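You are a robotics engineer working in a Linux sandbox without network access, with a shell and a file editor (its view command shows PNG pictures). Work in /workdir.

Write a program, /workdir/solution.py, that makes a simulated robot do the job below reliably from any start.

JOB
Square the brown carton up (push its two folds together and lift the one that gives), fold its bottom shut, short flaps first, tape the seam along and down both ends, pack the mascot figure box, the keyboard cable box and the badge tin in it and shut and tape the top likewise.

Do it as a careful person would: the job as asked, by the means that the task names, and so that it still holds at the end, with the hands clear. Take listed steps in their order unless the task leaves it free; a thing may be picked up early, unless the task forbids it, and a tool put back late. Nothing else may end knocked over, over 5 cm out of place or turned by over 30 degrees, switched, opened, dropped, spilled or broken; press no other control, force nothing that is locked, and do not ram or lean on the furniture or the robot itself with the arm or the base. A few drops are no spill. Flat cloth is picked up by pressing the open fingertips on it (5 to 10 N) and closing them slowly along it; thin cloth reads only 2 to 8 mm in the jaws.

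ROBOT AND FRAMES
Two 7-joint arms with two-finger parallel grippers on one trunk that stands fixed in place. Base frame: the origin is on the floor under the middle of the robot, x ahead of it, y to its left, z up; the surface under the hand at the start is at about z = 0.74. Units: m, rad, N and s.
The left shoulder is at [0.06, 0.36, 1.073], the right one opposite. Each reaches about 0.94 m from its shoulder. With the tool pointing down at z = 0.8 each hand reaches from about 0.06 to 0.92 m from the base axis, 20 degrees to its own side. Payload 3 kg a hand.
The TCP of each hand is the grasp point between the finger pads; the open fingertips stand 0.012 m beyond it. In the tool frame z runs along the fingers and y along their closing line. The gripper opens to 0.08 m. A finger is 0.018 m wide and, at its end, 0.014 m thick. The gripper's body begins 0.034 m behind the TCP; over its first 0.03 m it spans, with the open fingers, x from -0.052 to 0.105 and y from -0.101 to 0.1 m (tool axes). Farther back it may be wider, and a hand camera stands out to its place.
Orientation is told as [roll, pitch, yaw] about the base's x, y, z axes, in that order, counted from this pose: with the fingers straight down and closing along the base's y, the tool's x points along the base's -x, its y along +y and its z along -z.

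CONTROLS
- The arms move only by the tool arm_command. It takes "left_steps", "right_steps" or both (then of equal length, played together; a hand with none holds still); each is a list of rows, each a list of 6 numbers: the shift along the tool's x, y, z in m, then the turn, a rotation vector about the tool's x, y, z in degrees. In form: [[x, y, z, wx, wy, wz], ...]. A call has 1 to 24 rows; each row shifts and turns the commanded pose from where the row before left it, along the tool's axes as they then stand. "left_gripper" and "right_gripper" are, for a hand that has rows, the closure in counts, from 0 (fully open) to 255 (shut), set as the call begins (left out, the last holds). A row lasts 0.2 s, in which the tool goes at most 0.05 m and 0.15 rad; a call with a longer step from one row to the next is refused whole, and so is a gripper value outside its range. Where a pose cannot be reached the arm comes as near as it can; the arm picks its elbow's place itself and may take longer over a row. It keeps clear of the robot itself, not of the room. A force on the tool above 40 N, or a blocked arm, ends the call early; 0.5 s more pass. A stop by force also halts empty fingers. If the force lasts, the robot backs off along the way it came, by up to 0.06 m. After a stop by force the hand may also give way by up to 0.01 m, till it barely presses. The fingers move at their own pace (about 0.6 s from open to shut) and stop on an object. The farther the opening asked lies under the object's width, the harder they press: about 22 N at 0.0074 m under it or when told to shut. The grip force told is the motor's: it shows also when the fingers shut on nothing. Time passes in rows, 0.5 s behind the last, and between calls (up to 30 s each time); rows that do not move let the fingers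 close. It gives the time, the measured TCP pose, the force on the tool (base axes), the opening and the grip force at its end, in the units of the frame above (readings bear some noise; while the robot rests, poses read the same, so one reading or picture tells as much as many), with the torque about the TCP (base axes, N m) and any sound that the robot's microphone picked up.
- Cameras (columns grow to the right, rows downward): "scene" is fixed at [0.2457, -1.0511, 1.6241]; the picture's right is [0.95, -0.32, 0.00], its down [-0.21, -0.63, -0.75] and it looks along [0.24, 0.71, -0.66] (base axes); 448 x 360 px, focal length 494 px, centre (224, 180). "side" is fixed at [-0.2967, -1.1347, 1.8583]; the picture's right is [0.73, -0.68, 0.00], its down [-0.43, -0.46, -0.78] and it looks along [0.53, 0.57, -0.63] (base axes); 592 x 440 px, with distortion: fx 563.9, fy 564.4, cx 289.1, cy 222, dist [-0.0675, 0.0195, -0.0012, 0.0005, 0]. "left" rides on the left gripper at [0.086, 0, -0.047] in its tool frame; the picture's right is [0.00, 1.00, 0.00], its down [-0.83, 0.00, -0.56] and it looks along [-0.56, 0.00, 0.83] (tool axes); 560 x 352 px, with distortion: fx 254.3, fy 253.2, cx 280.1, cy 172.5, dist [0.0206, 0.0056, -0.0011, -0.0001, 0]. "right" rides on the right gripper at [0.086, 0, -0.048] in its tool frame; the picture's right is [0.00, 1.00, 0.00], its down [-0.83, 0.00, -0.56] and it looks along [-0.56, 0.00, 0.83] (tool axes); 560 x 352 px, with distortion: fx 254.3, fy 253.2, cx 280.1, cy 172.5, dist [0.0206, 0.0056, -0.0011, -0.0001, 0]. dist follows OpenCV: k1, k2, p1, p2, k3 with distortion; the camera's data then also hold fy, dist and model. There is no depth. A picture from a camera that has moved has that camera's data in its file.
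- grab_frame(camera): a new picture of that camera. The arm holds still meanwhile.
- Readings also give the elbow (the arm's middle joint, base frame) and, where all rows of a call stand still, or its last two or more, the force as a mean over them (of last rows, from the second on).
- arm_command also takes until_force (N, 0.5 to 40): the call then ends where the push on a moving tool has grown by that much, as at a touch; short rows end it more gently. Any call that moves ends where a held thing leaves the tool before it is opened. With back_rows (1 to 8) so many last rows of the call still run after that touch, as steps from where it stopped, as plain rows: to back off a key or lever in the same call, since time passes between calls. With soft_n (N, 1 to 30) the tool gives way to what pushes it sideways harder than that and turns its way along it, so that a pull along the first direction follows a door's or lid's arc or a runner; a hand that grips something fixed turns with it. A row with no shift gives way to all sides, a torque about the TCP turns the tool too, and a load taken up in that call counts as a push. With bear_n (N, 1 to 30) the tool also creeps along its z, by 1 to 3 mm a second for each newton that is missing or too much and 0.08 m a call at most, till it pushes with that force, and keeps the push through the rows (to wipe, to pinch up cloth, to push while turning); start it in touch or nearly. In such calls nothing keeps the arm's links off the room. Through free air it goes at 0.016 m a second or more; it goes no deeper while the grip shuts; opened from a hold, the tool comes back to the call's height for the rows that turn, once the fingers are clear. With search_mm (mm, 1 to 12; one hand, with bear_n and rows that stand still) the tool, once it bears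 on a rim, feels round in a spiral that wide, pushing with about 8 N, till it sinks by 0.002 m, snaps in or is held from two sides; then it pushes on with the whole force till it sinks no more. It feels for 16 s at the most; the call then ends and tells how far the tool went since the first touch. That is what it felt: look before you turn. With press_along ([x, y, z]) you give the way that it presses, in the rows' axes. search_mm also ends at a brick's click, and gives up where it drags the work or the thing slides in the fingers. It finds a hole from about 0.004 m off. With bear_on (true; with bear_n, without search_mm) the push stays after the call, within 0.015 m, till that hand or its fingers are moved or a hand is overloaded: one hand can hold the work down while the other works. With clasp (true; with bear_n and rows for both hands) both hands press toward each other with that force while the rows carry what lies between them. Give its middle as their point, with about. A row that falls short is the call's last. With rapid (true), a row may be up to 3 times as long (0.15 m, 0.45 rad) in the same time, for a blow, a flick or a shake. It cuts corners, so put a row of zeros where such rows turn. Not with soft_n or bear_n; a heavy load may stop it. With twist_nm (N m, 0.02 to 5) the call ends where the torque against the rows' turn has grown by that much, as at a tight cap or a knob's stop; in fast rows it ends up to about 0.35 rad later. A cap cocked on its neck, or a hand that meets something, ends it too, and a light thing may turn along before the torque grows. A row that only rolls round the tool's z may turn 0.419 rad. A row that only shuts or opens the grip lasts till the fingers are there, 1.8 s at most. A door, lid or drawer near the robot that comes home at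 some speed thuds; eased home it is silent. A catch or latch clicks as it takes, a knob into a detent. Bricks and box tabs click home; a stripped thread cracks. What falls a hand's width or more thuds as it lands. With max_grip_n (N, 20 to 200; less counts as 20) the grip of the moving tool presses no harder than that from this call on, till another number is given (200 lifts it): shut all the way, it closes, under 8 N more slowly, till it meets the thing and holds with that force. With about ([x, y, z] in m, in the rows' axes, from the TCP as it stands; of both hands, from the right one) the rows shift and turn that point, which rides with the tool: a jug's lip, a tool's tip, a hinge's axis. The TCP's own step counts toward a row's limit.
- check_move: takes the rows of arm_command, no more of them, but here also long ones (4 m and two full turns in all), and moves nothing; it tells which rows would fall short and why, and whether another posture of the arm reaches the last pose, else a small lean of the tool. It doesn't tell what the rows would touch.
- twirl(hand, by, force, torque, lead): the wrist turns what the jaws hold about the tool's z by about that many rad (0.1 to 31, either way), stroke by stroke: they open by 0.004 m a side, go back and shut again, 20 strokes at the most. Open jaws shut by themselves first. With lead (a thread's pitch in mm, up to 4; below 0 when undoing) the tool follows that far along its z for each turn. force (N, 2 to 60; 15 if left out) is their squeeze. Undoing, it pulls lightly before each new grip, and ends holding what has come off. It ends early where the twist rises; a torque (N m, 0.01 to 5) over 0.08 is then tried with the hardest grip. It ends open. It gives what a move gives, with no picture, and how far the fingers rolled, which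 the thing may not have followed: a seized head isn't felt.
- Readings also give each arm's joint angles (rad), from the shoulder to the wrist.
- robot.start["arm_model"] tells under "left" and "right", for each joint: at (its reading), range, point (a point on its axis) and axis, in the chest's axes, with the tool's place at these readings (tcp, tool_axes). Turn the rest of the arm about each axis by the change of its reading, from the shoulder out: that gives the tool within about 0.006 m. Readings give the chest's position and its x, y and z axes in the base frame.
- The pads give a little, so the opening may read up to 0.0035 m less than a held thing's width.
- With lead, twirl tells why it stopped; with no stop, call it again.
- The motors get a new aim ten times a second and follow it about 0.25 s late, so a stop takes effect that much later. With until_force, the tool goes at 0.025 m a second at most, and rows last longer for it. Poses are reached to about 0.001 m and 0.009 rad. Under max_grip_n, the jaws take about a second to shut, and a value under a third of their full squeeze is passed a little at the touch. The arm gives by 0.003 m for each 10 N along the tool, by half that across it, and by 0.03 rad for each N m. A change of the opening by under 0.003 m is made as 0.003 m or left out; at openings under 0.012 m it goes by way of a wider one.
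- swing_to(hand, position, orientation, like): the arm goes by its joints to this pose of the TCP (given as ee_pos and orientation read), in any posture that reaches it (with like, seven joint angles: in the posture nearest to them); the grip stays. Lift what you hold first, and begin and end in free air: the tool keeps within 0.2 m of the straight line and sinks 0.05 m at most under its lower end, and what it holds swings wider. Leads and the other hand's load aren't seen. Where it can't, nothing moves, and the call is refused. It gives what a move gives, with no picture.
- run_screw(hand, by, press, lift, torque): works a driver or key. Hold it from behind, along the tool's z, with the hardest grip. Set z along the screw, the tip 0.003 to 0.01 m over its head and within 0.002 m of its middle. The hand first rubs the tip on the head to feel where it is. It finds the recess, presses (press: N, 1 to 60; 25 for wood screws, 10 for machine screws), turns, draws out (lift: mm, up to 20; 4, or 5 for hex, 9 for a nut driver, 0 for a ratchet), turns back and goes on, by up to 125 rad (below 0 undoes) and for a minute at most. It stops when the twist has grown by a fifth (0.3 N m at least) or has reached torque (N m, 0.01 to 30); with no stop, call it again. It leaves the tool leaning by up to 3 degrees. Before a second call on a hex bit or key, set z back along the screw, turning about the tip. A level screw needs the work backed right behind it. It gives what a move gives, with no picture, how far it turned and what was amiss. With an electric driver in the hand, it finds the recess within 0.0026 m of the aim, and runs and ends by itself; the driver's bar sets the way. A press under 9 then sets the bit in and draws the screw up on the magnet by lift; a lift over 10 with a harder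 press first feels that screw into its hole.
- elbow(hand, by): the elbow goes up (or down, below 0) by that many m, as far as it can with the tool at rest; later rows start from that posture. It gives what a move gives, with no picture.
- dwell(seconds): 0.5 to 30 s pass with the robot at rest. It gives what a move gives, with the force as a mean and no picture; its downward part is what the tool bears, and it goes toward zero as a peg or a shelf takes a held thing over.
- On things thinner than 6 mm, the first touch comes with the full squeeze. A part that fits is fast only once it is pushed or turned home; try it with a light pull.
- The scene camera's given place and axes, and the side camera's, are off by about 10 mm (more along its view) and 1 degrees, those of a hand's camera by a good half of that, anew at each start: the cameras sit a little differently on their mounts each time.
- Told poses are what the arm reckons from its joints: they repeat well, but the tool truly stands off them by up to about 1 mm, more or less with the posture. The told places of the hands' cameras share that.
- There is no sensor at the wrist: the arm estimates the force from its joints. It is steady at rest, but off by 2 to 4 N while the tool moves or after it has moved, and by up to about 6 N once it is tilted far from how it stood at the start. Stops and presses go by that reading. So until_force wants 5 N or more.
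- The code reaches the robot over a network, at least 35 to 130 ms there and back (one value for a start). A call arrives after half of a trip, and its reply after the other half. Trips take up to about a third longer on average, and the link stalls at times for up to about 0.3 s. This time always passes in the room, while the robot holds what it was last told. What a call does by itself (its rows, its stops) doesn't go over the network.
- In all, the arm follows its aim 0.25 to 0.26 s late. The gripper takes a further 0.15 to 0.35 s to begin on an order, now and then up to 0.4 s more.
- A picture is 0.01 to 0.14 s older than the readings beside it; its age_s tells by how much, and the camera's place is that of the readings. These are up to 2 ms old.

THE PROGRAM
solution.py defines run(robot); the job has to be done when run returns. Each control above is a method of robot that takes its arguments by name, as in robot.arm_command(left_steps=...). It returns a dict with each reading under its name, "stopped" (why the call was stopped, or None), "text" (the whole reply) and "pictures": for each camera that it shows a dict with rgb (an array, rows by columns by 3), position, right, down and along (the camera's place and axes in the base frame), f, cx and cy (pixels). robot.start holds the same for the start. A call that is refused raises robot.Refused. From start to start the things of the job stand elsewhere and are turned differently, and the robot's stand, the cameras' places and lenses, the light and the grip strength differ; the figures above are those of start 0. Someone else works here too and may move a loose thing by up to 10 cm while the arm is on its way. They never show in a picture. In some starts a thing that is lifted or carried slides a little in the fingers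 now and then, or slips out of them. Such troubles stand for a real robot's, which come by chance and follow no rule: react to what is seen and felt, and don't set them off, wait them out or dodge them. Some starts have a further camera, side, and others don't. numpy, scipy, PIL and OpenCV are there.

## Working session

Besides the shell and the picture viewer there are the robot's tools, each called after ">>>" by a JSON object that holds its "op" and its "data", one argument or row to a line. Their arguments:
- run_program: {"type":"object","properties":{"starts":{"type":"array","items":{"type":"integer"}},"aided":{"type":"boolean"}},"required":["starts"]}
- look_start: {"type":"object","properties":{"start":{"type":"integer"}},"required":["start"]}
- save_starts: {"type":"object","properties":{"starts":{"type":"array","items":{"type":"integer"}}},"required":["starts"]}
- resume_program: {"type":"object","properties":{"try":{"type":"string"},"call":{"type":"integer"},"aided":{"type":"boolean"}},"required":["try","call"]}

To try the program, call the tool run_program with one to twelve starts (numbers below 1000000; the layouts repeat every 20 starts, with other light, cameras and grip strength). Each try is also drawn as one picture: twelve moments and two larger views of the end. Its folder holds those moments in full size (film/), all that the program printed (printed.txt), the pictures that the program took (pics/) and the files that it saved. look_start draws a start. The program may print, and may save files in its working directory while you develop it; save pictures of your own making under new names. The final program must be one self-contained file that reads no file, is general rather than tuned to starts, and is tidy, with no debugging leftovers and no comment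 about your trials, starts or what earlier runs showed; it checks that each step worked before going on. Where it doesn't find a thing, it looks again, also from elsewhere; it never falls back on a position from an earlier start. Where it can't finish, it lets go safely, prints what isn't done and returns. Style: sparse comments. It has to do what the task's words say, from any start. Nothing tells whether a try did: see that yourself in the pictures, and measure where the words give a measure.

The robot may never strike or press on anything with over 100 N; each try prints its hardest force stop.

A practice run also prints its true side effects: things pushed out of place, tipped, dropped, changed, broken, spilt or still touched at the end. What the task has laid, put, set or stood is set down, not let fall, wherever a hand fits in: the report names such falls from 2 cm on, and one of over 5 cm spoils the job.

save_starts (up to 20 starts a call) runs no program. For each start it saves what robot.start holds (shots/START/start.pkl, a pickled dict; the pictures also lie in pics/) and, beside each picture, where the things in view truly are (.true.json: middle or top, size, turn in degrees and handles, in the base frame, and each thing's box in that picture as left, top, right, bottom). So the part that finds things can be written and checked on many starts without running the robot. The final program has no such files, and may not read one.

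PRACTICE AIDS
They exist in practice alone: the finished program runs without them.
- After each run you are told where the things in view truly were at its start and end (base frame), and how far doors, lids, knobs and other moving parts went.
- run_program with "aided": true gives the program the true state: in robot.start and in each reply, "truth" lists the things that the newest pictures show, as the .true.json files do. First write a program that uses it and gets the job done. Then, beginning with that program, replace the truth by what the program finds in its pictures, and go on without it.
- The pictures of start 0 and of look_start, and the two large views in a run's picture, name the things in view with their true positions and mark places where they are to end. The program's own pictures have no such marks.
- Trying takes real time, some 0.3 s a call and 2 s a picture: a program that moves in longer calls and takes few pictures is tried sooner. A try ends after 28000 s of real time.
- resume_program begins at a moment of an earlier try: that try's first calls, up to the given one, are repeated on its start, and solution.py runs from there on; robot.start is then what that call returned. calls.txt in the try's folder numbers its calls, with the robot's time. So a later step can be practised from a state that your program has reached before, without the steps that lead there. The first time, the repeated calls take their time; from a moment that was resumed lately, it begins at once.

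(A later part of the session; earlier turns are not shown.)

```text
truly, parts that move: brown carton back top flap turns from 90 (shut) to 0 (open) degrees: 0 at the start, 0 to 1.9 on the way, 1.1 at the end; brown carton back wall turns from 90 (shut) to 0 (open) degrees: 178 at the start, 45 to 178 on the way, 90.1 at the end; brown carton right wall turns from 90 (shut) to 0 (open) degrees: 2 at the start, 2 to 135 on the way, 89.9 at the end; brown carton front top flap turns from 90 (shut) to 0 (open) degrees: 0 at the start, -0.1 to 1.6 on the way, 1.3 at the end; brown carton left top flap turns from 90 (shut) to 0 (open) degrees: 0 at the start, 0 to 0 on the way, 0 at the end; brown carton back bottom flap turns from 90 (shut) to 0 (open) degrees: 0 at the start, 0 to 90.3 on the way, 52.4 at the end; brown carton left wall turns from 90 (shut) to 0 (open) degrees: 2 at the start, 2 to 135 on the way, 89.9 at the end; brown carton right bottom flap turns from 90 (shut) to 0 (open) degrees: -0 at the start, -0 to 124.8 on the way, 87.1 at the end
Could not tape the bottom: the tape gun is not seen
layout 2 rows 19
GUN {'name': 'red tape gun', 'centre': [0.488, -0.401, 0.769], 'size': [0.307, 0.125, 0.058], 'yaw': 18.0, 'tilt': 0, 'foot_top_z': [0.74, 0.798], 'handles': [[0.405, -0.446, 0.769]], 'k': 228}

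start 23: the program ran to its end; ended at 261 s after 165 calls; force stops 0; side effects: none; picture: runs/077_start23/film.png
truly, at the start (base frame, m): brown carton middle [0.493, -0.116, 0.742], turned -69.0 degrees; mascot figure box middle [0.609, 0.123, 0.767], turned -84.0 degrees; brown carton inside top [0.451, -0.132, 0.818], turned -69.0 degrees; keyboard cable box middle [0.514, 0.12, 0.762], turned -88.0 degrees; badge tin middle [0.419, 0.117, 0.761], turned -88.0 degrees; brown carton back wall middle [0.546, -0.256, 0.751], turned to 178.0 degrees (shut 90.0, open 0.0); brown carton back bottom flap middle [0.463, -0.288, 0.751], turned to 0.0 degrees (shut 90.0, open 0.0); brown carton back top flap middle [0.629, -0.224, 0.751], turned to 0.0 degrees (shut 90.0, open 0.0); red tape gun middle [0.556, -0.465, 0.769], turned 6.0 degrees; prize board middle [0.514, 0.12, 0.743], turned -88.0 degrees; brown carton front bottom flap middle [0.41, -0.148, 0.742], turned to 0.0 degrees (shut 90.0, open 0.0); brown carton left wall middle [0.482, -0.088, 0.748], turned to 2.0 degrees (shut 90.0, open 0.0); brown carton front top flap middle [0.576, -0.084, 0.742], turned to 0.0 degrees (shut 90.0, open 0.0); brown carton left bottom flap middle [0.403, -0.119, 0.748], turned to 0.0 degrees (shut 90.0, open 0.0); brown carton left top flap middle [0.561, -0.058, 0.748], turned to 0.0 degrees (shut 90.0, open 0.0); purple lead middle [0.655, 0.345, 0.743]
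truly, at the end (base frame, m): brown carton middle [0.44, -0.226, 0.866], turned -57.0 degrees; mascot figure box middle [0.609, 0.123, 0.767], turned -84.0 degrees; brown carton inside top [0.505, -0.183, 0.911], turned -57.0 degrees; keyboard cable box middle [0.514, 0.12, 0.762], turned -88.0 degrees; badge tin middle [0.419, 0.117, 0.761], turned -88.0 degrees; brown carton right bottom flap middle [0.542, -0.241, 0.915], turned to 87.2 degrees (shut 90.0, open 0.0); brown carton right wall middle [0.563, -0.273, 0.866], turned to 89.9 degrees (shut 90.0, open 0.0); red tape gun middle [0.63, -0.455, 0.769], turned 5.0 degrees; brown carton front bottom flap middle [0.466, -0.209, 0.94], turned to 52.3 degrees (shut 90.0, open 0.0); purple lead middle [0.655, 0.345, 0.743]; purple t-shirt middle [0.763, -0.662, 0.784], its own corners (two of the hem, then the upper outer ends) [[0.755, -0.568, 0.743], [0.781, -0.672, 0.742], [0.634, -0.581, 0.752], [0.822, -0.593, 0.741]], the middle of its top edge [0.731, -0.772, 0.745], 12% lying open; brown carton back bottom flap middle [0.544, -0.158, 0.94], turned to 52.4 degrees (shut 90.0, open 0.0); blue lead middle [0.734, 0.345, 0.743]; prize board middle [0.514, 0.12, 0.743], turned -88.0 degrees; brown carton right top flap middle [0.563, -0.273, 0.782], turned to -0.0 degrees (shut 90.0, open 0.0); purple plug middle [0.634, 0.484, 0.745], turned 0.0 degrees
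truly, parts that move: brown carton back wall turns from 90 (shut) to 0 (open) degrees: 178 at the start, 45 to 178 on the way, 90.1 at the end; brown carton back bottom flap turns from 90 (shut) to 0 (open) degrees: 0 at the start, 0 to 90.3 on the way, 52.4 at the end; brown carton back top flap turns from 90 (shut) to 0 (open) degrees: 0 at the start, -0.1 to 1.6 on the way, 1.3 at the end; brown carton front bottom flap turns from 90 (shut) to 0 (open) degrees: 0 at the start, -2.1 to 90.3 on the way, 52.3 at the end; brown carton left wall turns from 90 (shut) to 0 (open) degrees: 2 at the start, 2 to 135 on the way, 89.9 at the end; brown carton front top flap turns from 90 (shut) to 0 (open) degrees: 0 at the start, 0 to 1 on the way, 0.8 at the end; brown carton left bottom flap turns from 90 (shut) to 0 (open) degrees: 0 at the start, 0 to 120.6 on the way, 87.2 at the end; brown carton left top flap turns from 90 (shut) to 0 (open) degrees: 0 at the start, 0 to 0 on the way, 0 at the end
layout 3 rows 24
GUN {'name': 'red tape gun', 'centre': [0.63, -0.455, 0.769], 'size': [0.307, 0.125, 0.058], 'yaw': 5.0, 'tilt': 0, 'foot_top_z': [0.74, 0.798], 'handles': [[0.538, -0.481, 0.769]], 'k': 165}

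start 25: the program ran to its end; ended at 255 s after 173 calls; force stops 0; side effects: none; picture: runs/077_start25/film.png
truly, at the start (base frame, m): brown carton middle [0.443, -0.136, 0.742], turned -101.0 degrees; mascot figure box middle [0.405, 0.078, 0.767], turned -158.0 degrees; brown carton inside top [0.399, -0.127, 0.818], turned -101.0 degrees; keyboard cable box middle [0.376, 0.168, 0.762], turned -162.0 degrees; badge tin middle [0.347, 0.259, 0.761], turned -162.0 degrees; carton leaflet middle [0.765, -0.214, 0.873], turned -87.0 degrees; purple lead middle [0.555, 0.345, 0.743]; blue lead middle [0.634, 0.345, 0.743]; prize board middle [0.376, 0.168, 0.743], turned -162.0 degrees; brown carton back top flap middle [0.502, -0.3, 0.751], turned to 0.0 degrees (shut 90.0, open 0.0); field recorder middle [0.78, 0.235, 0.77], turned -90.0 degrees; red tape gun middle [0.47, -0.485, 0.769], turned 4.0 degrees; brown carton back wall middle [0.414, -0.283, 0.751], turned to 178.0 degrees (shut 90.0, open 0.0); brown carton front top flap middle [0.53, -0.153, 0.742], turned to 0.0 degrees (shut 90.0, open 0.0); brown carton right wall middle [0.409, -0.313, 0.744], turned to 2.0 degrees (shut 90.0, open 0.0); headphone amp middle [0.78, 0.365, 0.777], turned -90.0 degrees
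truly, at the end (base frame, m): brown carton middle [0.428, -0.186, 0.866], turned -57.0 degrees; mascot figure box middle [0.405, 0.078, 0.767], turned -158.0 degrees; brown carton inside top [0.492, -0.144, 0.911], turned -57.0 degrees; keyboard cable box middle [0.376, 0.168, 0.762], turned -162.0 degrees; badge tin middle [0.347, 0.259, 0.761], turned -162.0 degrees; purple t-shirt middle [0.663, -0.662, 0.783], its own corners (two of the hem, then the upper outer ends) [[0.655, -0.568, 0.743], [0.681, -0.672, 0.742], [0.534, -0.581, 0.752], [0.722, -0.593, 0.741]], the middle of its top edge [0.631, -0.772, 0.745], 12% lying open; red tape gun middle [0.686, -0.466, 0.769], turned 123.0 degrees; brown carton right bottom flap middle [0.53, -0.202, 0.915], turned to 87.1 degrees (shut 90.0, open 0.0); purple lead middle [0.555, 0.345, 0.743]; brown carton right wall middle [0.551, -0.233, 0.866], turned to 89.9 degrees (shut 90.0, open 0.0); blue lead middle [0.634, 0.345, 0.743]; field recorder middle [0.78, 0.235, 0.77], turned -90.0 degrees; headphone amp middle [0.78, 0.365, 0.777], turned -90.0 degrees; brown carton front bottom flap middle [0.453, -0.17, 0.94], turned to 52.4 degrees (shut 90.0, open 0.0); purple plug middle [0.576, 0.485, 0.745], turned 0.0 degrees; blue plug middle [0.614, 0.495, 0.747], turned 0.0 degrees
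truly, parts that move: brown carton back top flap turns from 90 (shut) to 0 (open) degrees: 0 at the start, 0 to 1.5 on the way, 0.9 at the end; brown carton back wall turns from 90 (shut) to 0 (open) degrees: 178 at the start, 45 to 178 on the way, 90.1 at the end; brown carton front top flap turns from 90 (shut) to 0 (open) degrees: 0 at the start, 0 to 1.5 on the way, 1.3 at the end; brown carton right wall turns from 90 (shut) to 0 (open) degrees: 2 at the start, 2 to 135 on the way, 89.9 at the end; brown carton left top flap turns from 90 (shut) to 0 (open) degrees: 0 at the start, 0 to 0 on the way, 0 at the end; brown carton right bottom flap turns from 90 (shut) to 0 (open) degrees: -0 at the start, -0 to 123.5 on the way, 87.1 at the end; brown carton back bottom flap turns from 90 (shut) to 0 (open) degrees: 0 at the start, 0 to 90.3 on the way, 52.3 at the end; brown carton left wall turns from 90 (shut) to 0 (open) degrees: 2 at the start, 2 to 135 on the way, 89.9 at the end
layout 5 rows 28
GUN {'name': 'red tape gun', 'centre': [0.686, -0.466, 0.769], 'size': [0.307, 0.125, 0.058], 'yaw': 123.0, 'tilt': 0, 'foot_top_z': [0.74, 0.798], 'handles': [[0.752, -0.535, 0.769]], 'k': 173}

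start 26: the program ran to its end; ended at 288 s after 190 calls; force stops 0; side effects: none; picture: runs/077_start26/film.png
truly, at the start (base frame, m): brown carton middle [0.564, -0.187, 0.742], turned -114.0 degrees; mascot figure box middle [0.735, 0.062, 0.767], turned -90.0 degrees; brown carton inside top [0.523, -0.169, 0.818], turned -114.0 degrees; keyboard cable box middle [0.64, 0.068, 0.762], turned -94.0 degrees; badge tin middle [0.545, 0.075, 0.761], turned -94.0 degrees; brown carton back bottom flap middle [0.421, -0.287, 0.751], turned to 0.0 degrees (shut 90.0, open 0.0); brown carton back wall middle [0.502, -0.323, 0.751], turned to 178.0 degrees (shut 90.0, open 0.0); brown carton right bottom flap middle [0.412, -0.316, 0.744], turned to -0.0 degrees (shut 90.0, open 0.0); brown carton right wall middle [0.489, -0.351, 0.744], turned to 2.0 degrees (shut 90.0, open 0.0); brown carton front bottom flap middle [0.483, -0.15, 0.742], turned to 0.0 degrees (shut 90.0, open 0.0); prize board middle [0.64, 0.068, 0.743], turned -94.0 degrees; brown carton back top flap middle [0.583, -0.36, 0.751], turned to 0.0 degrees (shut 90.0, open 0.0); brown carton left bottom flap middle [0.499, -0.124, 0.748], turned to 0.0 degrees (shut 90.0, open 0.0); brown carton right top flap middle [0.567, -0.386, 0.744], turned to -0.0 degrees (shut 90.0, open 0.0); brown carton left wall middle [0.576, -0.159, 0.748], turned to 2.0 degrees (shut 90.0, open 0.0); brown carton front top flap middle [0.645, -0.223, 0.742], turned to 0.0 degrees (shut 90.0, open 0.0)
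truly, at the end (base frame, m): brown carton middle [0.47, -0.227, 0.866], turned -57.0 degrees; mascot figure box middle [0.735, 0.062, 0.767], turned -90.0 degrees; keyboard cable box middle [0.64, 0.068, 0.762], turned -94.0 degrees; badge tin middle [0.545, 0.075, 0.761], turned -94.0 degrees; brown carton right bottom flap middle [0.571, -0.243, 0.915], turned to 87.1 degrees (shut 90.0, open 0.0); brown carton right wall middle [0.592, -0.275, 0.866], turned to 89.9 degrees (shut 90.0, open 0.0); brown carton front bottom flap middle [0.495, -0.211, 0.94], turned to 52.3 degrees (shut 90.0, open 0.0); red tape gun middle [0.695, -0.577, 0.769], turned 83.0 degrees; purple lead middle [0.705, 0.295, 0.743]; brown carton back bottom flap middle [0.573, -0.16, 0.94], turned to 52.3 degrees (shut 90.0, open 0.0); purple plug middle [0.684, 0.435, 0.745], turned 0.0 degrees; brown carton right top flap middle [0.592, -0.275, 0.782], turned to -0.0 degrees (shut 90.0, open 0.0); purple plug middle [0.726, 0.435, 0.745], turned 0.0 degrees; blue lead middle [0.784, 0.295, 0.743]
truly, parts that move: brown carton back bottom flap turns from 90 (shut) to 0 (open) degrees: 0 at the start, 0 to 90.3 on the way, 52.3 at the end; brown carton back wall turns from 90 (shut) to 0 (open) degrees: 178 at the start, 45 to 178 on the way, 90.1 at the end; brown carton right bottom flap turns from 90 (shut) to 0 (open) degrees: -0 at the start, -0 to 121.5 on the way, 87.1 at the end; brown carton right wall turns from 90 (shut) to 0 (open) degrees: 2 at the start, 2 to 135 on the way, 89.9 at the end; brown carton front bottom flap turns from 90 (shut) to 0 (open) degrees: 0 at the start, -2.1 to 90.3 on the way, 52.3 at the end; brown carton back top flap turns from 90 (shut)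 to 0 (open) degrees: 0 at the start, 0 to 1.4 on the way, 1 at the end; brown carton left bottom flap turns from 90 (shut) to 0 (open) degrees: 0 at the start, 0 to 119.8 on the way, 87.1 at the end; brown carton right top flap turns from 90 (shut) to 0 (open) degrees: -0 at the start, -0 to -0 on the way, -0 at the end
layout 6 rows 34
GUN {'name': 'red tape gun', 'centre': [0.695, -0.577, 0.769], 'size': [0.307, 0.125, 0.058], 'yaw': 83.0, 'tilt': 0, 'foot_top_z': [0.74, 0.798], 'handles': [[0.7, -0.672, 0.769]], 'k': 190}

start 28: the program ran to its end; ended at 259 s after 172 calls; force stops 0; side effects: none; picture: runs/077_start28/film.png
truly, at the start (base frame, m): mascot figure box middle [0.667, 0.139, 0.767], turned -80.0 degrees; brown carton inside top [0.367, -0.13, 0.818], turned -76.0 degrees; keyboard cable box middle [0.573, 0.13, 0.762], turned -84.0 degrees; badge tin middle [0.478, 0.12, 0.761], turned -84.0 degrees; prize board middle [0.573, 0.13, 0.743], turned -84.0 degrees; purple lead middle [0.605, 0.345, 0.743]; blue lead middle [0.684, 0.345, 0.743]; field recorder middle [0.83, 0.235, 0.77], turned -90.0 degrees; brown carton back wall middle [0.447, -0.264, 0.751], turned to 178.0 degrees (shut 90.0, open 0.0); brown carton back top flap middle [0.533, -0.243, 0.751], turned to 0.0 degrees (shut 90.0, open 0.0); brown carton back bottom flap middle [0.361, -0.286, 0.751], turned to 0.0 degrees (shut 90.0, open 0.0); headphone amp middle [0.83, 0.365, 0.777], turned -90.0 degrees; brown carton left wall middle [0.403, -0.09, 0.748], turned to 2.0 degrees (shut 90.0, open 0.0); brown carton front top flap middle [0.496, -0.097, 0.742], turned to 0.0 degrees (shut 90.0, open 0.0); brown carton front bottom flap middle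 [0.324, -0.141, 0.742], turned to 0.0 degrees (shut 90.0, open 0.0); brown carton left top flap middle [0.485, -0.069, 0.748], turned to 0.0 degrees (shut 90.0, open 0.0)
truly, at the end (base frame, m): brown carton middle [0.427, -0.216, 0.866], turned -57.0 degrees; mascot figure box middle [0.667, 0.139, 0.767], turned -80.0 degrees; brown carton inside top [0.492, -0.174, 0.911], turned -57.0 degrees; keyboard cable box middle [0.573, 0.13, 0.762], turned -84.0 degrees; badge tin middle [0.478, 0.12, 0.761], turned -84.0 degrees; red tape gun middle [0.556, -0.489, 0.769], turned -2.0 degrees; brown carton right bottom flap middle [0.529, -0.231, 0.915], turned to 87.2 degrees (shut 90.0, open 0.0); brown carton right wall middle [0.55, -0.263, 0.866], turned to 89.9 degrees (shut 90.0, open 0.0); purple t-shirt middle [0.713, -0.662, 0.784], its own corners (two of the hem, then the upper outer ends) [[0.705, -0.568, 0.743], [0.731, -0.672, 0.742], [0.584, -0.581, 0.752], [0.772, -0.593, 0.741]], the middle of its top edge [0.681, -0.772, 0.745], 12% lying open; purple lead middle [0.605, 0.345, 0.743]; brown carton front bottom flap middle [0.453, -0.199, 0.941], turned to 52.2 degrees (shut 90.0, open 0.0); blue lead middle [0.684, 0.345, 0.743]; prize board middle [0.573, 0.13, 0.743], turned -84.0 degrees; brown carton back bottom flap middle [0.531, -0.148, 0.94], turned to 52.5 degrees (shut 90.0, open 0.0); purple plug middle [0.584, 0.484, 0.745], turned 0.0 degrees; purple plug middle [0.626, 0.484, 0.745], turned 0.0 degrees
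truly, parts that move: brown carton back wall turns from 90 (shut) to 0 (open) degrees: 178 at the start, 45 to 178 on the way, 90.1 at the end; brown carton back top flap turns from 90 (shut) to 0 (open) degrees: 0 at the start, 0 to 1.3 on the way, 1.1 at the end; brown carton back bottom flap turns from 90 (shut) to 0 (open) degrees: 0 at the start, 0 to 90.3 on the way, 52.5 at the end; brown carton left wall turns from 90 (shut) to 0 (open) degrees: 2 at the start, 2 to 135 on the way, 89.9 at the end; brown carton front top flap turns from 90 (shut) to 0 (open) degrees: 0 at the start, -0.2 to 1 on the way, 1 at the end; brown carton front bottom flap turns from 90 (shut) to 0 (open) degrees: 0 at the start, -2.1 to 90.3 on the way, 52.2 at the end; brown carton left top flap turns from 90 (shut) to 0 (open) degrees: 0 at the start, 0 to 0 on the way, 0 at the end; brown carton left bottom flap turns from 90 (shut) to 0 (open) degrees: 0 at the start, 0 to 117.9 on the way, 87.1 at the end
layout 8 rows 44
GUN {'name': 'red tape gun', 'centre': [0.556, -0.489, 0.769], 'size': [0.307, 0.125, 0.058], 'yaw': -2.0, 'tilt': 0, 'foot_top_z': [0.74, 0.798], 'handles': [[0.462, -0.503, 0.769]], 'k': 172}

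start 30: the program ran to its end; ended at 271 s after 174 calls; force stops 0; side effects: none; picture: runs/077_start30/film.png
truly, at the start (base frame, m): brown carton middle [0.499, -0.027, 0.742], turned -104.0 degrees; mascot figure box middle [0.472, 0.374, 0.767], turned 16.0 degrees; brown carton inside top [0.456, -0.016, 0.818], turned -104.0 degrees; keyboard cable box middle [0.492, 0.281, 0.762], turned 12.0 degrees; badge tin middle [0.513, 0.188, 0.761], turned 12.0 degrees; prize board middle [0.492, 0.281, 0.743], turned 12.0 degrees; brown carton left wall middle [0.506, 0.002, 0.748], turned to 2.0 degrees (shut 90.0, open 0.0); brown carton back wall middle [0.463, -0.172, 0.751], turned to 178.0 degrees (shut 90.0, open 0.0); brown carton front bottom flap middle [0.413, -0.006, 0.742], turned to 0.0 degrees (shut 90.0, open 0.0); brown carton left bottom flap middle [0.424, 0.023, 0.748], turned to 0.0 degrees (shut 90.0, open 0.0); brown carton back bottom flap middle [0.377, -0.151, 0.751], turned to 0.0 degrees (shut 90.0, open 0.0); brown carton left top flap middle [0.589, -0.018, 0.748], turned to 0.0 degrees (shut 90.0, open 0.0); brown carton front top flap middle [0.585, -0.048, 0.742], turned to 0.0 degrees (shut 90.0, open 0.0); brown carton back top flap middle [0.549, -0.194, 0.751], turned to 0.0 degrees (shut 90.0, open 0.0); brown carton right wall middle [0.456, -0.202, 0.744], turned to 2.0 degrees (shut 90.0, open 0.0); purple lead middle [0.655, 0.445, 0.743]
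truly, at the end (base frame, m): brown carton middle [0.429, -0.134, 0.866], turned -57.0 degrees; mascot figure box middle [0.472, 0.374, 0.767], turned 16.0 degrees; brown carton inside top [0.493, -0.092, 0.911], turned -57.0 degrees; keyboard cable box middle [0.492, 0.281, 0.762], turned 12.0 degrees; badge tin middle [0.513, 0.188, 0.761], turned 12.0 degrees; purple t-shirt middle [0.763, -0.561, 0.784], its own corners (two of the hem, then the upper outer ends) [[0.755, -0.468, 0.743], [0.781, -0.572, 0.742], [0.634, -0.481, 0.752], [0.822, -0.493, 0.741]], the middle of its top edge [0.731, -0.672, 0.745], 12% lying open; red tape gun middle [0.56, -0.373, 0.769], turned 10.0 degrees; prize board middle [0.492, 0.281, 0.743], turned 12.0 degrees; brown carton left bottom flap middle [0.456, -0.035, 0.913], turned to 89.7 degrees (shut 90.0, open 0.0); brown carton left wall middle [0.435, -0.003, 0.866], turned to 89.9 degrees (shut 90.0, open 0.0); brown carton back bottom flap middle [0.526, -0.071, 0.917], turned to 89.8 degrees (shut 90.0, open 0.0); purple lead middle [0.655, 0.445, 0.743]; brown carton back wall middle [0.558, -0.051, 0.866], turned to 90.1 degrees (shut 90.0, open 0.0); brown carton right wall middle [0.551, -0.182, 0.866], turned to 89.9 degrees (shut 90.0, open 0.0); brown carton right bottom flap middle [0.531, -0.15, 0.913], turned to 89.7 degrees (shut 90.0, open 0.0)
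truly, parts that move: brown carton left wall turns from 90 (shut) to 0 (open) degrees: 2 at the start, 2 to 135 on the way, 89.9 at the end; brown carton back wall turns from 90 (shut) to 0 (open) degrees: 178 at the start, 45 to 178 on the way, 90.1 at the end; brown carton front bottom flap turns from 90 (shut) to 0 (open) degrees: 0 at the start, -2.1 to 90.3 on the way, 89.8 at the end; brown carton left bottom flap turns from 90 (shut) to 0 (open) degrees: 0 at the start, 0 to 122.3 on the way, 89.7 at the end; brown carton back bottom flap turns from 90 (shut) to 0 (open) degrees: 0 at the start, 0 to 90.3 on the way, 89.8 at the end; brown carton left top flap turns from 90 (shut) to 0 (open) degrees: 0 at the start, 0 to 0 on the way, 0 at the end; brown carton front top flap turns from 90 (shut) to 0 (open) degrees: 0 at the start, 0 to 1.2 on the way, 1 at the end; brown carton back top flap turns from 90 (shut) to 0 (open) degrees: 0 at the start, 0 to 1.4 on the way, 1.1 at the end
layout 10 rows 52
GUN {'name': 'red tape gun', 'centre': [0.56, -0.373, 0.769], 'size': [0.307, 0.125, 0.058], 'yaw': 10.0, 'tilt': 0, 'foot_top_z': [0.74, 0.798], 'handles': [[0.471, -0.406, 0.769]], 'k': 174}

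start 32: the program ran to its end; ended at 263 s after 174 calls; force stops 0; side effects: none; picture: runs/077_start32/film.png
truly, at the start (base frame, m): brown carton middle [0.418, -0.16, 0.742], turned -94.0 degrees; mascot figure box middle [0.502, 0.095, 0.767], turned -73.0 degrees; brown carton inside top [0.374, -0.157, 0.818], turned -94.0 degrees; keyboard cable box middle [0.409, 0.074, 0.762], turned -77.0 degrees; badge tin middle [0.316, 0.053, 0.761], turned -77.0 degrees; brown carton back top flap middle [0.498, -0.315, 0.751], turned to 0.0 degrees (shut 90.0, open 0.0); carton leaflet middle [0.778, -0.253, 0.873], turned -73.0 degrees; brown carton back wall middle [0.409, -0.31, 0.751], turned to 178.0 degrees (shut 90.0, open 0.0); brown carton front top flap middle [0.507, -0.166, 0.742], turned to 0.0 degrees (shut 90.0, open 0.0); brown carton right wall middle [0.407, -0.34, 0.744], turned to 2.0 degrees (shut 90.0, open 0.0); prize board middle [0.409, 0.074, 0.743], turned -77.0 degrees; brown carton left top flap middle [0.505, -0.135, 0.748], turned to 0.0 degrees (shut 90.0, open 0.0); brown carton left wall middle [0.42, -0.13, 0.748], turned to 2.0 degrees (shut 90.0, open 0.0); red tape gun middle [0.43, -0.527, 0.769], turned 8.0 degrees; brown carton back bottom flap middle [0.32, -0.304, 0.751], turned to 0.0 degrees (shut 90.0, open 0.0); brown carton right bottom flap middle [0.322, -0.334, 0.744], turned to -0.0 degrees (shut 90.0, open 0.0)
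truly, at the end (base frame, m): brown carton middle [0.419, -0.184, 0.866], turned -57.0 degrees; mascot figure box middle [0.502, 0.095, 0.767], turned -73.0 degrees; brown carton inside top [0.483, -0.142, 0.911], turned -57.0 degrees; keyboard cable box middle [0.409, 0.074, 0.762], turned -77.0 degrees; badge tin middle [0.316, 0.053, 0.761], turned -77.0 degrees; red tape gun middle [0.478, -0.531, 0.769], turned 6.0 degrees; purple lead middle [0.555, 0.295, 0.743]; blue lead middle [0.634, 0.295, 0.743]; brown carton right bottom flap middle [0.521, -0.2, 0.913], turned to 90.0 degrees (shut 90.0, open 0.0); brown carton right wall middle [0.542, -0.232, 0.866], turned to 89.9 degrees (shut 90.0, open 0.0); purple t-shirt middle [0.663, -0.712, 0.784], its own corners (two of the hem, then the upper outer ends) [[0.655, -0.618, 0.743], [0.681, -0.722, 0.742], [0.534, -0.631, 0.752], [0.722, -0.643, 0.741]], the middle of its top edge [0.631, -0.822, 0.745], 12% lying open; headphone amp middle [0.78, 0.315, 0.777], turned -90.0 degrees; purple plug middle [0.576, 0.434, 0.745], turned 0.0 degrees; blue plug middle [0.614, 0.445, 0.747], turned 0.0 degrees; purple plug middle [0.534, 0.434, 0.745], turned 0.0 degrees; blue plug middle [0.656, 0.445, 0.747], turned 0.0 degrees
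truly, parts that move: brown carton back top flap turns from 90 (shut) to 0 (open) degrees: 0 at the start, -0.1 to 1.3 on the way, 0.6 at the end; brown carton back wall turns from 90 (shut) to 0 (open) degrees: 178 at the start, 45 to 178 on the way, 90.1 at the end; brown carton front top flap turns from 90 (shut) to 0 (open) degrees: 0 at the start, 0 to 1.4 on the way, 1.4 at the end; brown carton right wall turns from 90 (shut) to 0 (open) degrees: 2 at the start, 2 to 135 on the way, 89.9 at the end; brown carton left top flap turns from 90 (shut) to 0 (open) degrees: 0 at the start, 0 to 0 on the way, 0 at the end; brown carton left wall turns from 90 (shut) to 0 (open) degrees: 2 at the start, 2 to 135 on the way, 89.9 at the end; brown carton back bottom flap turns from 90 (shut) to 0 (open) degrees: 0 at the start, -0.1 to 90.3 on the way, 90.3 at the end; brown carton right bottom flap turns from 90 (shut) to 0 (open) degrees: -0 at the start, -0 to 116.8 on the way, 90 at the end
layout 12 rows 60
GUN {'name': 'red tape gun', 'centre': [0.478, -0.531, 0.769], 'size': [0.307, 0.125, 0.058], 'yaw': 6.0, 'tilt': 0, 'foot_top_z': [0.74, 0.798], 'handles': [[0.387, -0.558, 0.769]], 'k': 174}

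start 33: the program ran to its end; ended at 293 s after 187 calls; force stops 0; side effects: none; picture: runs/077_start33/film.png
truly, at the start (base frame, m): brown carton middle [0.551, -0.074, 0.742], turned -97.0 degrees; mascot figure box middle [0.48, 0.305, 0.767], turned 4.0 degrees; brown carton inside top [0.507, -0.068, 0.818], turned -97.0 degrees; keyboard cable box middle [0.481, 0.21, 0.762], turned 0.0 degrees; badge tin middle [0.481, 0.115, 0.761], turned 0.0 degrees; brown carton back top flap middle [0.622, -0.233, 0.751], turned to 0.0 degrees (shut 90.0, open 0.0); brown carton back wall middle [0.534, -0.222, 0.751], turned to 178.0 degrees (shut 90.0, open 0.0); prize board middle [0.481, 0.21, 0.743], turned 0.0 degrees; brown carton right wall middle [0.531, -0.253, 0.744], turned to 2.0 degrees (shut 90.0, open 0.0); brown carton front top flap middle [0.64, -0.084, 0.742], turned to 0.0 degrees (shut 90.0, open 0.0); brown carton left top flap middle [0.639, -0.053, 0.748], turned to 0.0 degrees (shut 90.0, open 0.0); carton leaflet middle [0.874, -0.236, 0.873], turned -74.0 degrees; brown carton left wall middle [0.555, -0.044, 0.748], turned to 2.0 degrees (shut 90.0, open 0.0); brown carton back bottom flap middle [0.446, -0.212, 0.751], turned to 0.0 degrees (shut 90.0, open 0.0); purple lead middle [0.655, 0.395, 0.743]; brown carton right bottom flap middle [0.446, -0.243, 0.744], turned to -0.0 degrees (shut 90.0, open 0.0)
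truly, at the end (base frame, m): brown carton middle [0.425, -0.187, 0.866], turned -57.0 degrees; mascot figure box middle [0.48, 0.305, 0.767], turned 4.0 degrees; brown carton inside top [0.489, -0.145, 0.911], turned -57.0 degrees; keyboard cable box middle [0.481, 0.21, 0.762], turned 0.0 degrees; badge tin middle [0.481, 0.115, 0.761], turned 0.0 degrees; red tape gun middle [0.617, -0.438, 0.769], turned 6.0 degrees; brown carton right bottom flap middle [0.527, -0.203, 0.913], turned to 90.0 degrees (shut 90.0, open 0.0); brown carton right wall middle [0.548, -0.235, 0.866], turned to 89.9 degrees (shut 90.0, open 0.0); purple t-shirt middle [0.763, -0.611, 0.784], its own corners (two of the hem, then the upper outer ends) [[0.755, -0.518, 0.743], [0.781, -0.622, 0.742], [0.634, -0.531, 0.752], [0.822, -0.543, 0.741]], the middle of its top edge [0.731, -0.722, 0.745], 12% lying open; purple lead middle [0.655, 0.395, 0.743]; prize board middle [0.481, 0.21, 0.743], turned 0.0 degrees; blue lead middle [0.734, 0.395, 0.743]; brown carton front bottom flap middle [0.457, -0.166, 0.917], turned to 90.3 degrees (shut 90.0, open 0.0)
truly, parts that move: brown carton back top flap turns from 90 (shut) to 0 (open) degrees: 0 at the start, 0 to 1.3 on the way, 1 at the end; brown carton back wall turns from 90 (shut) to 0 (open) degrees: 178 at the start, 45 to 178 on the way, 90.1 at the end; brown carton right wall turns from 90 (shut) to 0 (open) degrees: 2 at the start, 2 to 135 on the way, 89.9 at the end; brown carton front top flap turns from 90 (shut) to 0 (open) degrees: 0 at the start, -0.2 to 1.7 on the way, 1.2 at the end; brown carton left top flap turns from 90 (shut) to 0 (open) degrees: 0 at the start, 0 to 0 on the way, 0 at the end; brown carton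 left wall turns from 90 (shut) to 0 (open) degrees: 2 at the start, 2 to 135 on the way, 89.9 at the end; brown carton back bottom flap turns from 90 (shut) to 0 (open) degrees: 0 at the start, 0 to 90.3 on the way, 90.3 at the end; brown carton right bottom flap turns from 90 (shut) to 0 (open) degrees: -0 at the start, -0 to 122.8 on the way, 90 at the end
layout 13 rows 68
GUN {'name': 'red tape gun', 'centre': [0.617, -0.438, 0.769], 'size': [0.307, 0.125, 0.058], 'yaw': 6.0, 'tilt': 0, 'foot_top_z': [0.74, 0.798], 'handles': [[0.526, -0.464, 0.769]], 'k': 187}

start 36: the program ran to its end; ended at 283 s after 189 calls; force stops 0; side effects: none; picture: runs/077_start36/film.png
truly, at the start (base frame, m): brown carton middle [0.485, -0.023, 0.742], turned -76.0 degrees; mascot figure box middle [0.478, 0.212, 0.767], turned 87.0 degrees; brown carton inside top [0.442, -0.034, 0.818], turned -76.0 degrees; keyboard cable box middle [0.572, 0.202, 0.762], turned 84.0 degrees; badge tin middle [0.667, 0.191, 0.761], turned 84.0 degrees; brown carton back wall middle [0.52, -0.169, 0.751], turned to 178.0 degrees (shut 90.0, open 0.0); prize board middle [0.572, 0.202, 0.743], turned 84.0 degrees; brown carton back top flap middle [0.607, -0.148, 0.751], turned to 0.0 degrees (shut 90.0, open 0.0); brown carton back bottom flap middle [0.434, -0.19, 0.751], turned to 0.0 degrees (shut 90.0, open 0.0); brown carton right bottom flap middle [0.445, -0.218, 0.744], turned to -0.0 degrees (shut 90.0, open 0.0); brown carton left wall middle [0.478, 0.006, 0.748], turned to 2.0 degrees (shut 90.0, open 0.0); brown carton front top flap middle [0.572, -0.003, 0.742], turned to 0.0 degrees (shut 90.0, open 0.0); brown carton left top flap middle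 [0.561, 0.026, 0.748], turned to 0.0 degrees (shut 90.0, open 0.0); brown carton front bottom flap middle [0.399, -0.044, 0.742], turned to 0.0 degrees (shut 90.0, open 0.0); brown carton left bottom flap middle [0.396, -0.014, 0.748], turned to 0.0 degrees (shut 90.0, open 0.0); purple lead middle [0.605, 0.445, 0.743]
truly, at the end (base frame, m): brown carton middle [0.415, -0.089, 0.866], turned -57.0 degrees; mascot figure box middle [0.478, 0.212, 0.767], turned 87.0 degrees; brown carton inside top [0.479, -0.046, 0.911], turned -57.0 degrees; keyboard cable box middle [0.572, 0.202, 0.762], turned 84.0 degrees; badge tin middle [0.667, 0.191, 0.761], turned 84.0 degrees; purple t-shirt middle [0.713, -0.561, 0.784], its own corners (two of the hem, then the upper outer ends) [[0.705, -0.468, 0.743], [0.731, -0.572, 0.742], [0.584, -0.481, 0.752], [0.772, -0.493, 0.741]], the middle of its top edge [0.681, -0.672, 0.745], 12% lying open; brown carton left bottom flap middle [0.442, 0.011, 0.913], turned to 90.0 degrees (shut 90.0, open 0.0); brown carton back bottom flap middle [0.512, -0.025, 0.917], turned to 90.3 degrees (shut 90.0, open 0.0); brown carton left wall middle [0.421, 0.043, 0.866], turned to 89.9 degrees (shut 90.0, open 0.0); brown carton back wall middle [0.543, -0.004, 0.866], turned to 90.1 degrees (shut 90.0, open 0.0); prize board middle [0.572, 0.202, 0.743], turned 84.0 degrees; red tape gun middle [0.545, -0.364, 0.769], turned 12.0 degrees; purple lead middle [0.605, 0.445, 0.743]; blue lead middle [0.684, 0.445, 0.743]; brown carton front bottom flap middle [0.447, -0.068, 0.917], turned to 90.3 degrees (shut 90.0, open 0.0); field recorder middle [0.83, 0.335, 0.77], turned -90.0 degrees
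truly, parts that move: brown carton back wall turns from 90 (shut) to 0 (open) degrees: 178 at the start, 45 to 178 on the way, 90.1 at the end; brown carton back top flap turns from 90 (shut) to 0 (open) degrees: 0 at the start, 0 to 1.2 on the way, 1 at the end; brown carton back bottom flap turns from 90 (shut) to 0 (open) degrees: 0 at the start, 0 to 90.3 on the way, 90.3 at the end; brown carton right bottom flap turns from 90 (shut) to 0 (open) degrees: -0 at the start, -0 to 120.9 on the way, 90 at the end; brown carton left wall turns from 90 (shut) to 0 (open) degrees: 2 at the start, 2 to 135 on the way, 89.9 at the end; brown carton front top flap turns from 90 (shut) to 0 (open) degrees: 0 at the start, 0 to 1.4 on the way, 0.9 at the end; brown carton left top flap turns from 90 (shut) to 0 (open) degrees: 0 at the start, 0 to 0.1 on the way, 0.1 at the end; brown carton front bottom flap turns from 90 (shut) to 0 (open) degrees: 0 at the start, -2.1 to 90.3 on the way, 90.3 at the end
layout 16 rows 76
GUN {'name': 'red tape gun', 'centre': [0.545, -0.364, 0.769], 'size': [0.307, 0.125, 0.058], 'yaw': 12.0, 'tilt': 0, 'foot_top_z': [0.74, 0.798], 'handles': [[0.457, -0.4, 0.769]], 'k': 189}

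start 38: the program ran to its end; ended at 302 s after 202 calls; force stops 0; side effects: none; picture: runs/077_start38/film.png
truly, at the start (base frame, m): mascot figure box middle [0.488, 0.126, 0.767], turned -170.0 degrees; brown carton inside top [0.421, -0.076, 0.818], turned -83.0 degrees; keyboard cable box middle [0.478, 0.221, 0.762], turned -174.0 degrees; badge tin middle [0.468, 0.315, 0.761], turned -174.0 degrees; brown carton back top flap middle [0.572, -0.208, 0.751], turned to 0.0 degrees (shut 90.0, open 0.0); brown carton front top flap middle [0.554, -0.059, 0.742], turned to 0.0 degrees (shut 90.0, open 0.0); brown carton left top flap middle [0.546, -0.03, 0.748], turned to 0.0 degrees (shut 90.0, open 0.0); brown carton back wall middle [0.484, -0.219, 0.751], turned to 178.0 degrees (shut 90.0, open 0.0); brown carton left wall middle [0.462, -0.041, 0.748], turned to 2.0 degrees (shut 90.0, open 0.0); brown carton right wall middle [0.488, -0.249, 0.744], turned to 2.0 degrees (shut 90.0, open 0.0); brown carton back bottom flap middle [0.396, -0.23, 0.751], turned to 0.0 degrees (shut 90.0, open 0.0); brown carton front bottom flap middle [0.377, -0.081, 0.742], turned to 0.0 degrees (shut 90.0, open 0.0); brown carton left bottom flap middle [0.378, -0.051, 0.748], turned to 0.0 degrees (shut 90.0, open 0.0); brown carton right bottom flap middle [0.404, -0.26, 0.744], turned to -0.0 degrees (shut 90.0, open 0.0); carton leaflet middle [0.83, -0.261, 0.873], turned -86.0 degrees; red tape gun middle [0.529, -0.403, 0.769], turned 8.0 degrees
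truly, at the end (base frame, m): brown carton middle [0.432, -0.147, 0.866], turned -54.0 degrees; mascot figure box middle [0.488, 0.126, 0.767], turned -170.0 degrees; brown carton inside top [0.494, -0.102, 0.911], turned -54.0 degrees; keyboard cable box middle [0.478, 0.221, 0.762], turned -174.0 degrees; badge tin middle [0.468, 0.315, 0.761], turned -174.0 degrees; red tape gun middle [0.617, -0.399, 0.769], turned 7.0 degrees; purple t-shirt middle [0.763, -0.612, 0.784], its own corners (two of the hem, then the upper outer ends) [[0.755, -0.518, 0.743], [0.781, -0.622, 0.742], [0.634, -0.531, 0.752], [0.822, -0.543, 0.741]], the middle of its top edge [0.731, -0.722, 0.745], 12% lying open; brown carton back bottom flap middle [0.533, -0.074, 0.942], turned to 49.1 degrees (shut 90.0, open 0.0); prize board middle [0.478, 0.221, 0.743], turned -174.0 degrees; purple lead middle [0.655, 0.395, 0.743]; brown carton left bottom flap middle [0.454, -0.046, 0.915], turned to 87.1 degrees (shut 90.0, open 0.0); brown carton left wall middle [0.431, -0.015, 0.866], turned to 89.8 degrees (shut 90.0, open 0.0); brown carton right bottom flap middle [0.535, -0.157, 0.915], turned to 86.9 degrees (shut 90.0, open 0.0); blue lead middle [0.734, 0.395, 0.743]; brown carton right wall middle [0.557, -0.188, 0.866], turned to 89.8 degrees (shut 90.0, open 0.0); brown carton back wall middle [0.556, -0.057, 0.866], turned to 90.2 degrees (shut 90.0, open 0.0)
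truly, parts that move: brown carton back top flap turns from 90 (shut) to 0 (open) degrees: 0 at the start, 0 to 1.5 on the way, 1.2 at the end; brown carton front top flap turns from 90 (shut) to 0 (open) degrees: 0 at the start, 0 to 0.9 on the way, 0.8 at the end; brown carton left top flap turns from 90 (shut) to 0 (open) degrees: 0 at the start, 0 to 0 on the way, 0 at the end; brown carton back wall turns from 90 (shut) to 0 (open) degrees: 178 at the start, 45 to 178 on the way, 90.2 at the end; brown carton left wall turns from 90 (shut) to 0 (open) degrees: 2 at the start, 2 to 135 on the way, 89.8 at the end; brown carton right wall turns from 90 (shut) to 0 (open) degrees: 2 at the start, 2 to 135 on the way, 89.8 at the end; brown carton back bottom flap turns from 90 (shut) to 0 (open) degrees: 0 at the start, -0.5 to 90.3 on the way, 49.1 at the end; brown carton front bottom flap turns from 90 (shut) to 0 (open) degrees: 0 at the start, -2.1 to 90.3 on the way, 51.1 at the end
layout 13 rows 68
GUN {'name': 'red tape gun', 'centre': [0.617, -0.399, 0.769], 'size': [0.307, 0.125, 0.058], 'yaw': 7.0, 'tilt': 0, 'foot_top_z': [0.74, 0.798], 'handles': [[0.526, -0.427, 0.769]], 'k': 202}
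```

```bash
cd /workdir; ls; wc -l src/*.py; ls runs 2>/dev/null | tail -20; cat mkm.sh; cat tools/g.sh tools/w.sh
```

```text
__pycache__
exp
mk.sh
mkm.sh
pics
runs
shots
solution.py
src
start0
tools
v
  207 src/base.py
   85 src/dev.py
  248 src/shapes.py
  172 src/sight.py
  730 src/steps.py
   11 src/sv.py
  261 src/view.py
 1714 total
076_start34
076_start37
076_start38
076_start39
076_start43
076_start46
076_start50
076_start51
077_start20
077_start21
077_start22
077_start23
077_start25
077_start26
077_start28
077_start30
077_start32
077_start33
077_start36
077_start38
#!/bin/bash
cd /workdir && ./mk.sh src/base.py src/shapes.py src/view.py src/sight.py src/steps.py src/dev.py && { [ -z "$1" ] || tools/res.sh "$@"; }
#!/bin/bash
# g.sh run pattern [cols]: matching notes, without forces/truth unless cols given
for d in runs/$1*; do echo "== $d"; grep -E "$2" $d/notes.txt | { if [ -z "$3" ]; then sed -e 's/ | t=.*//'; else sed -e 's/ q\[.*//' | cut -c1-$3; fi; } | sed -e 's/  */ /g' -e 's/\[ /[/g' -e 's/\. / /g' -e 's/\.\]/]/g' | cut -c1-${3:-130}; done
#!/bin/bash
# w.sh run from to: notes between two calls, with right joints
awk -v a=$2 -v b=$3 '$1>=a && $1<=b && $2!="share" && $2!="ring"' runs/$1*/notes.txt | sed -e 's/ | t=[0-9]* F\[[^]]*\]/ F/' -e 's/ C\[\([^]]*\)\] \([-0-9.]*\).* q\[[^]]*\]/ C\2 q/' -e 's/  */ /g' -e 's/\[ /[/g' -e 's/\. / /g' -e 's/\.\]/]/g' -e 's/rip[rip, ]*rip/R/' -e 's/; the commanded[^[]*//' -e 's/hand out of reach, approached as far as the arm can//' | cut -c1-${4:-150}
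```

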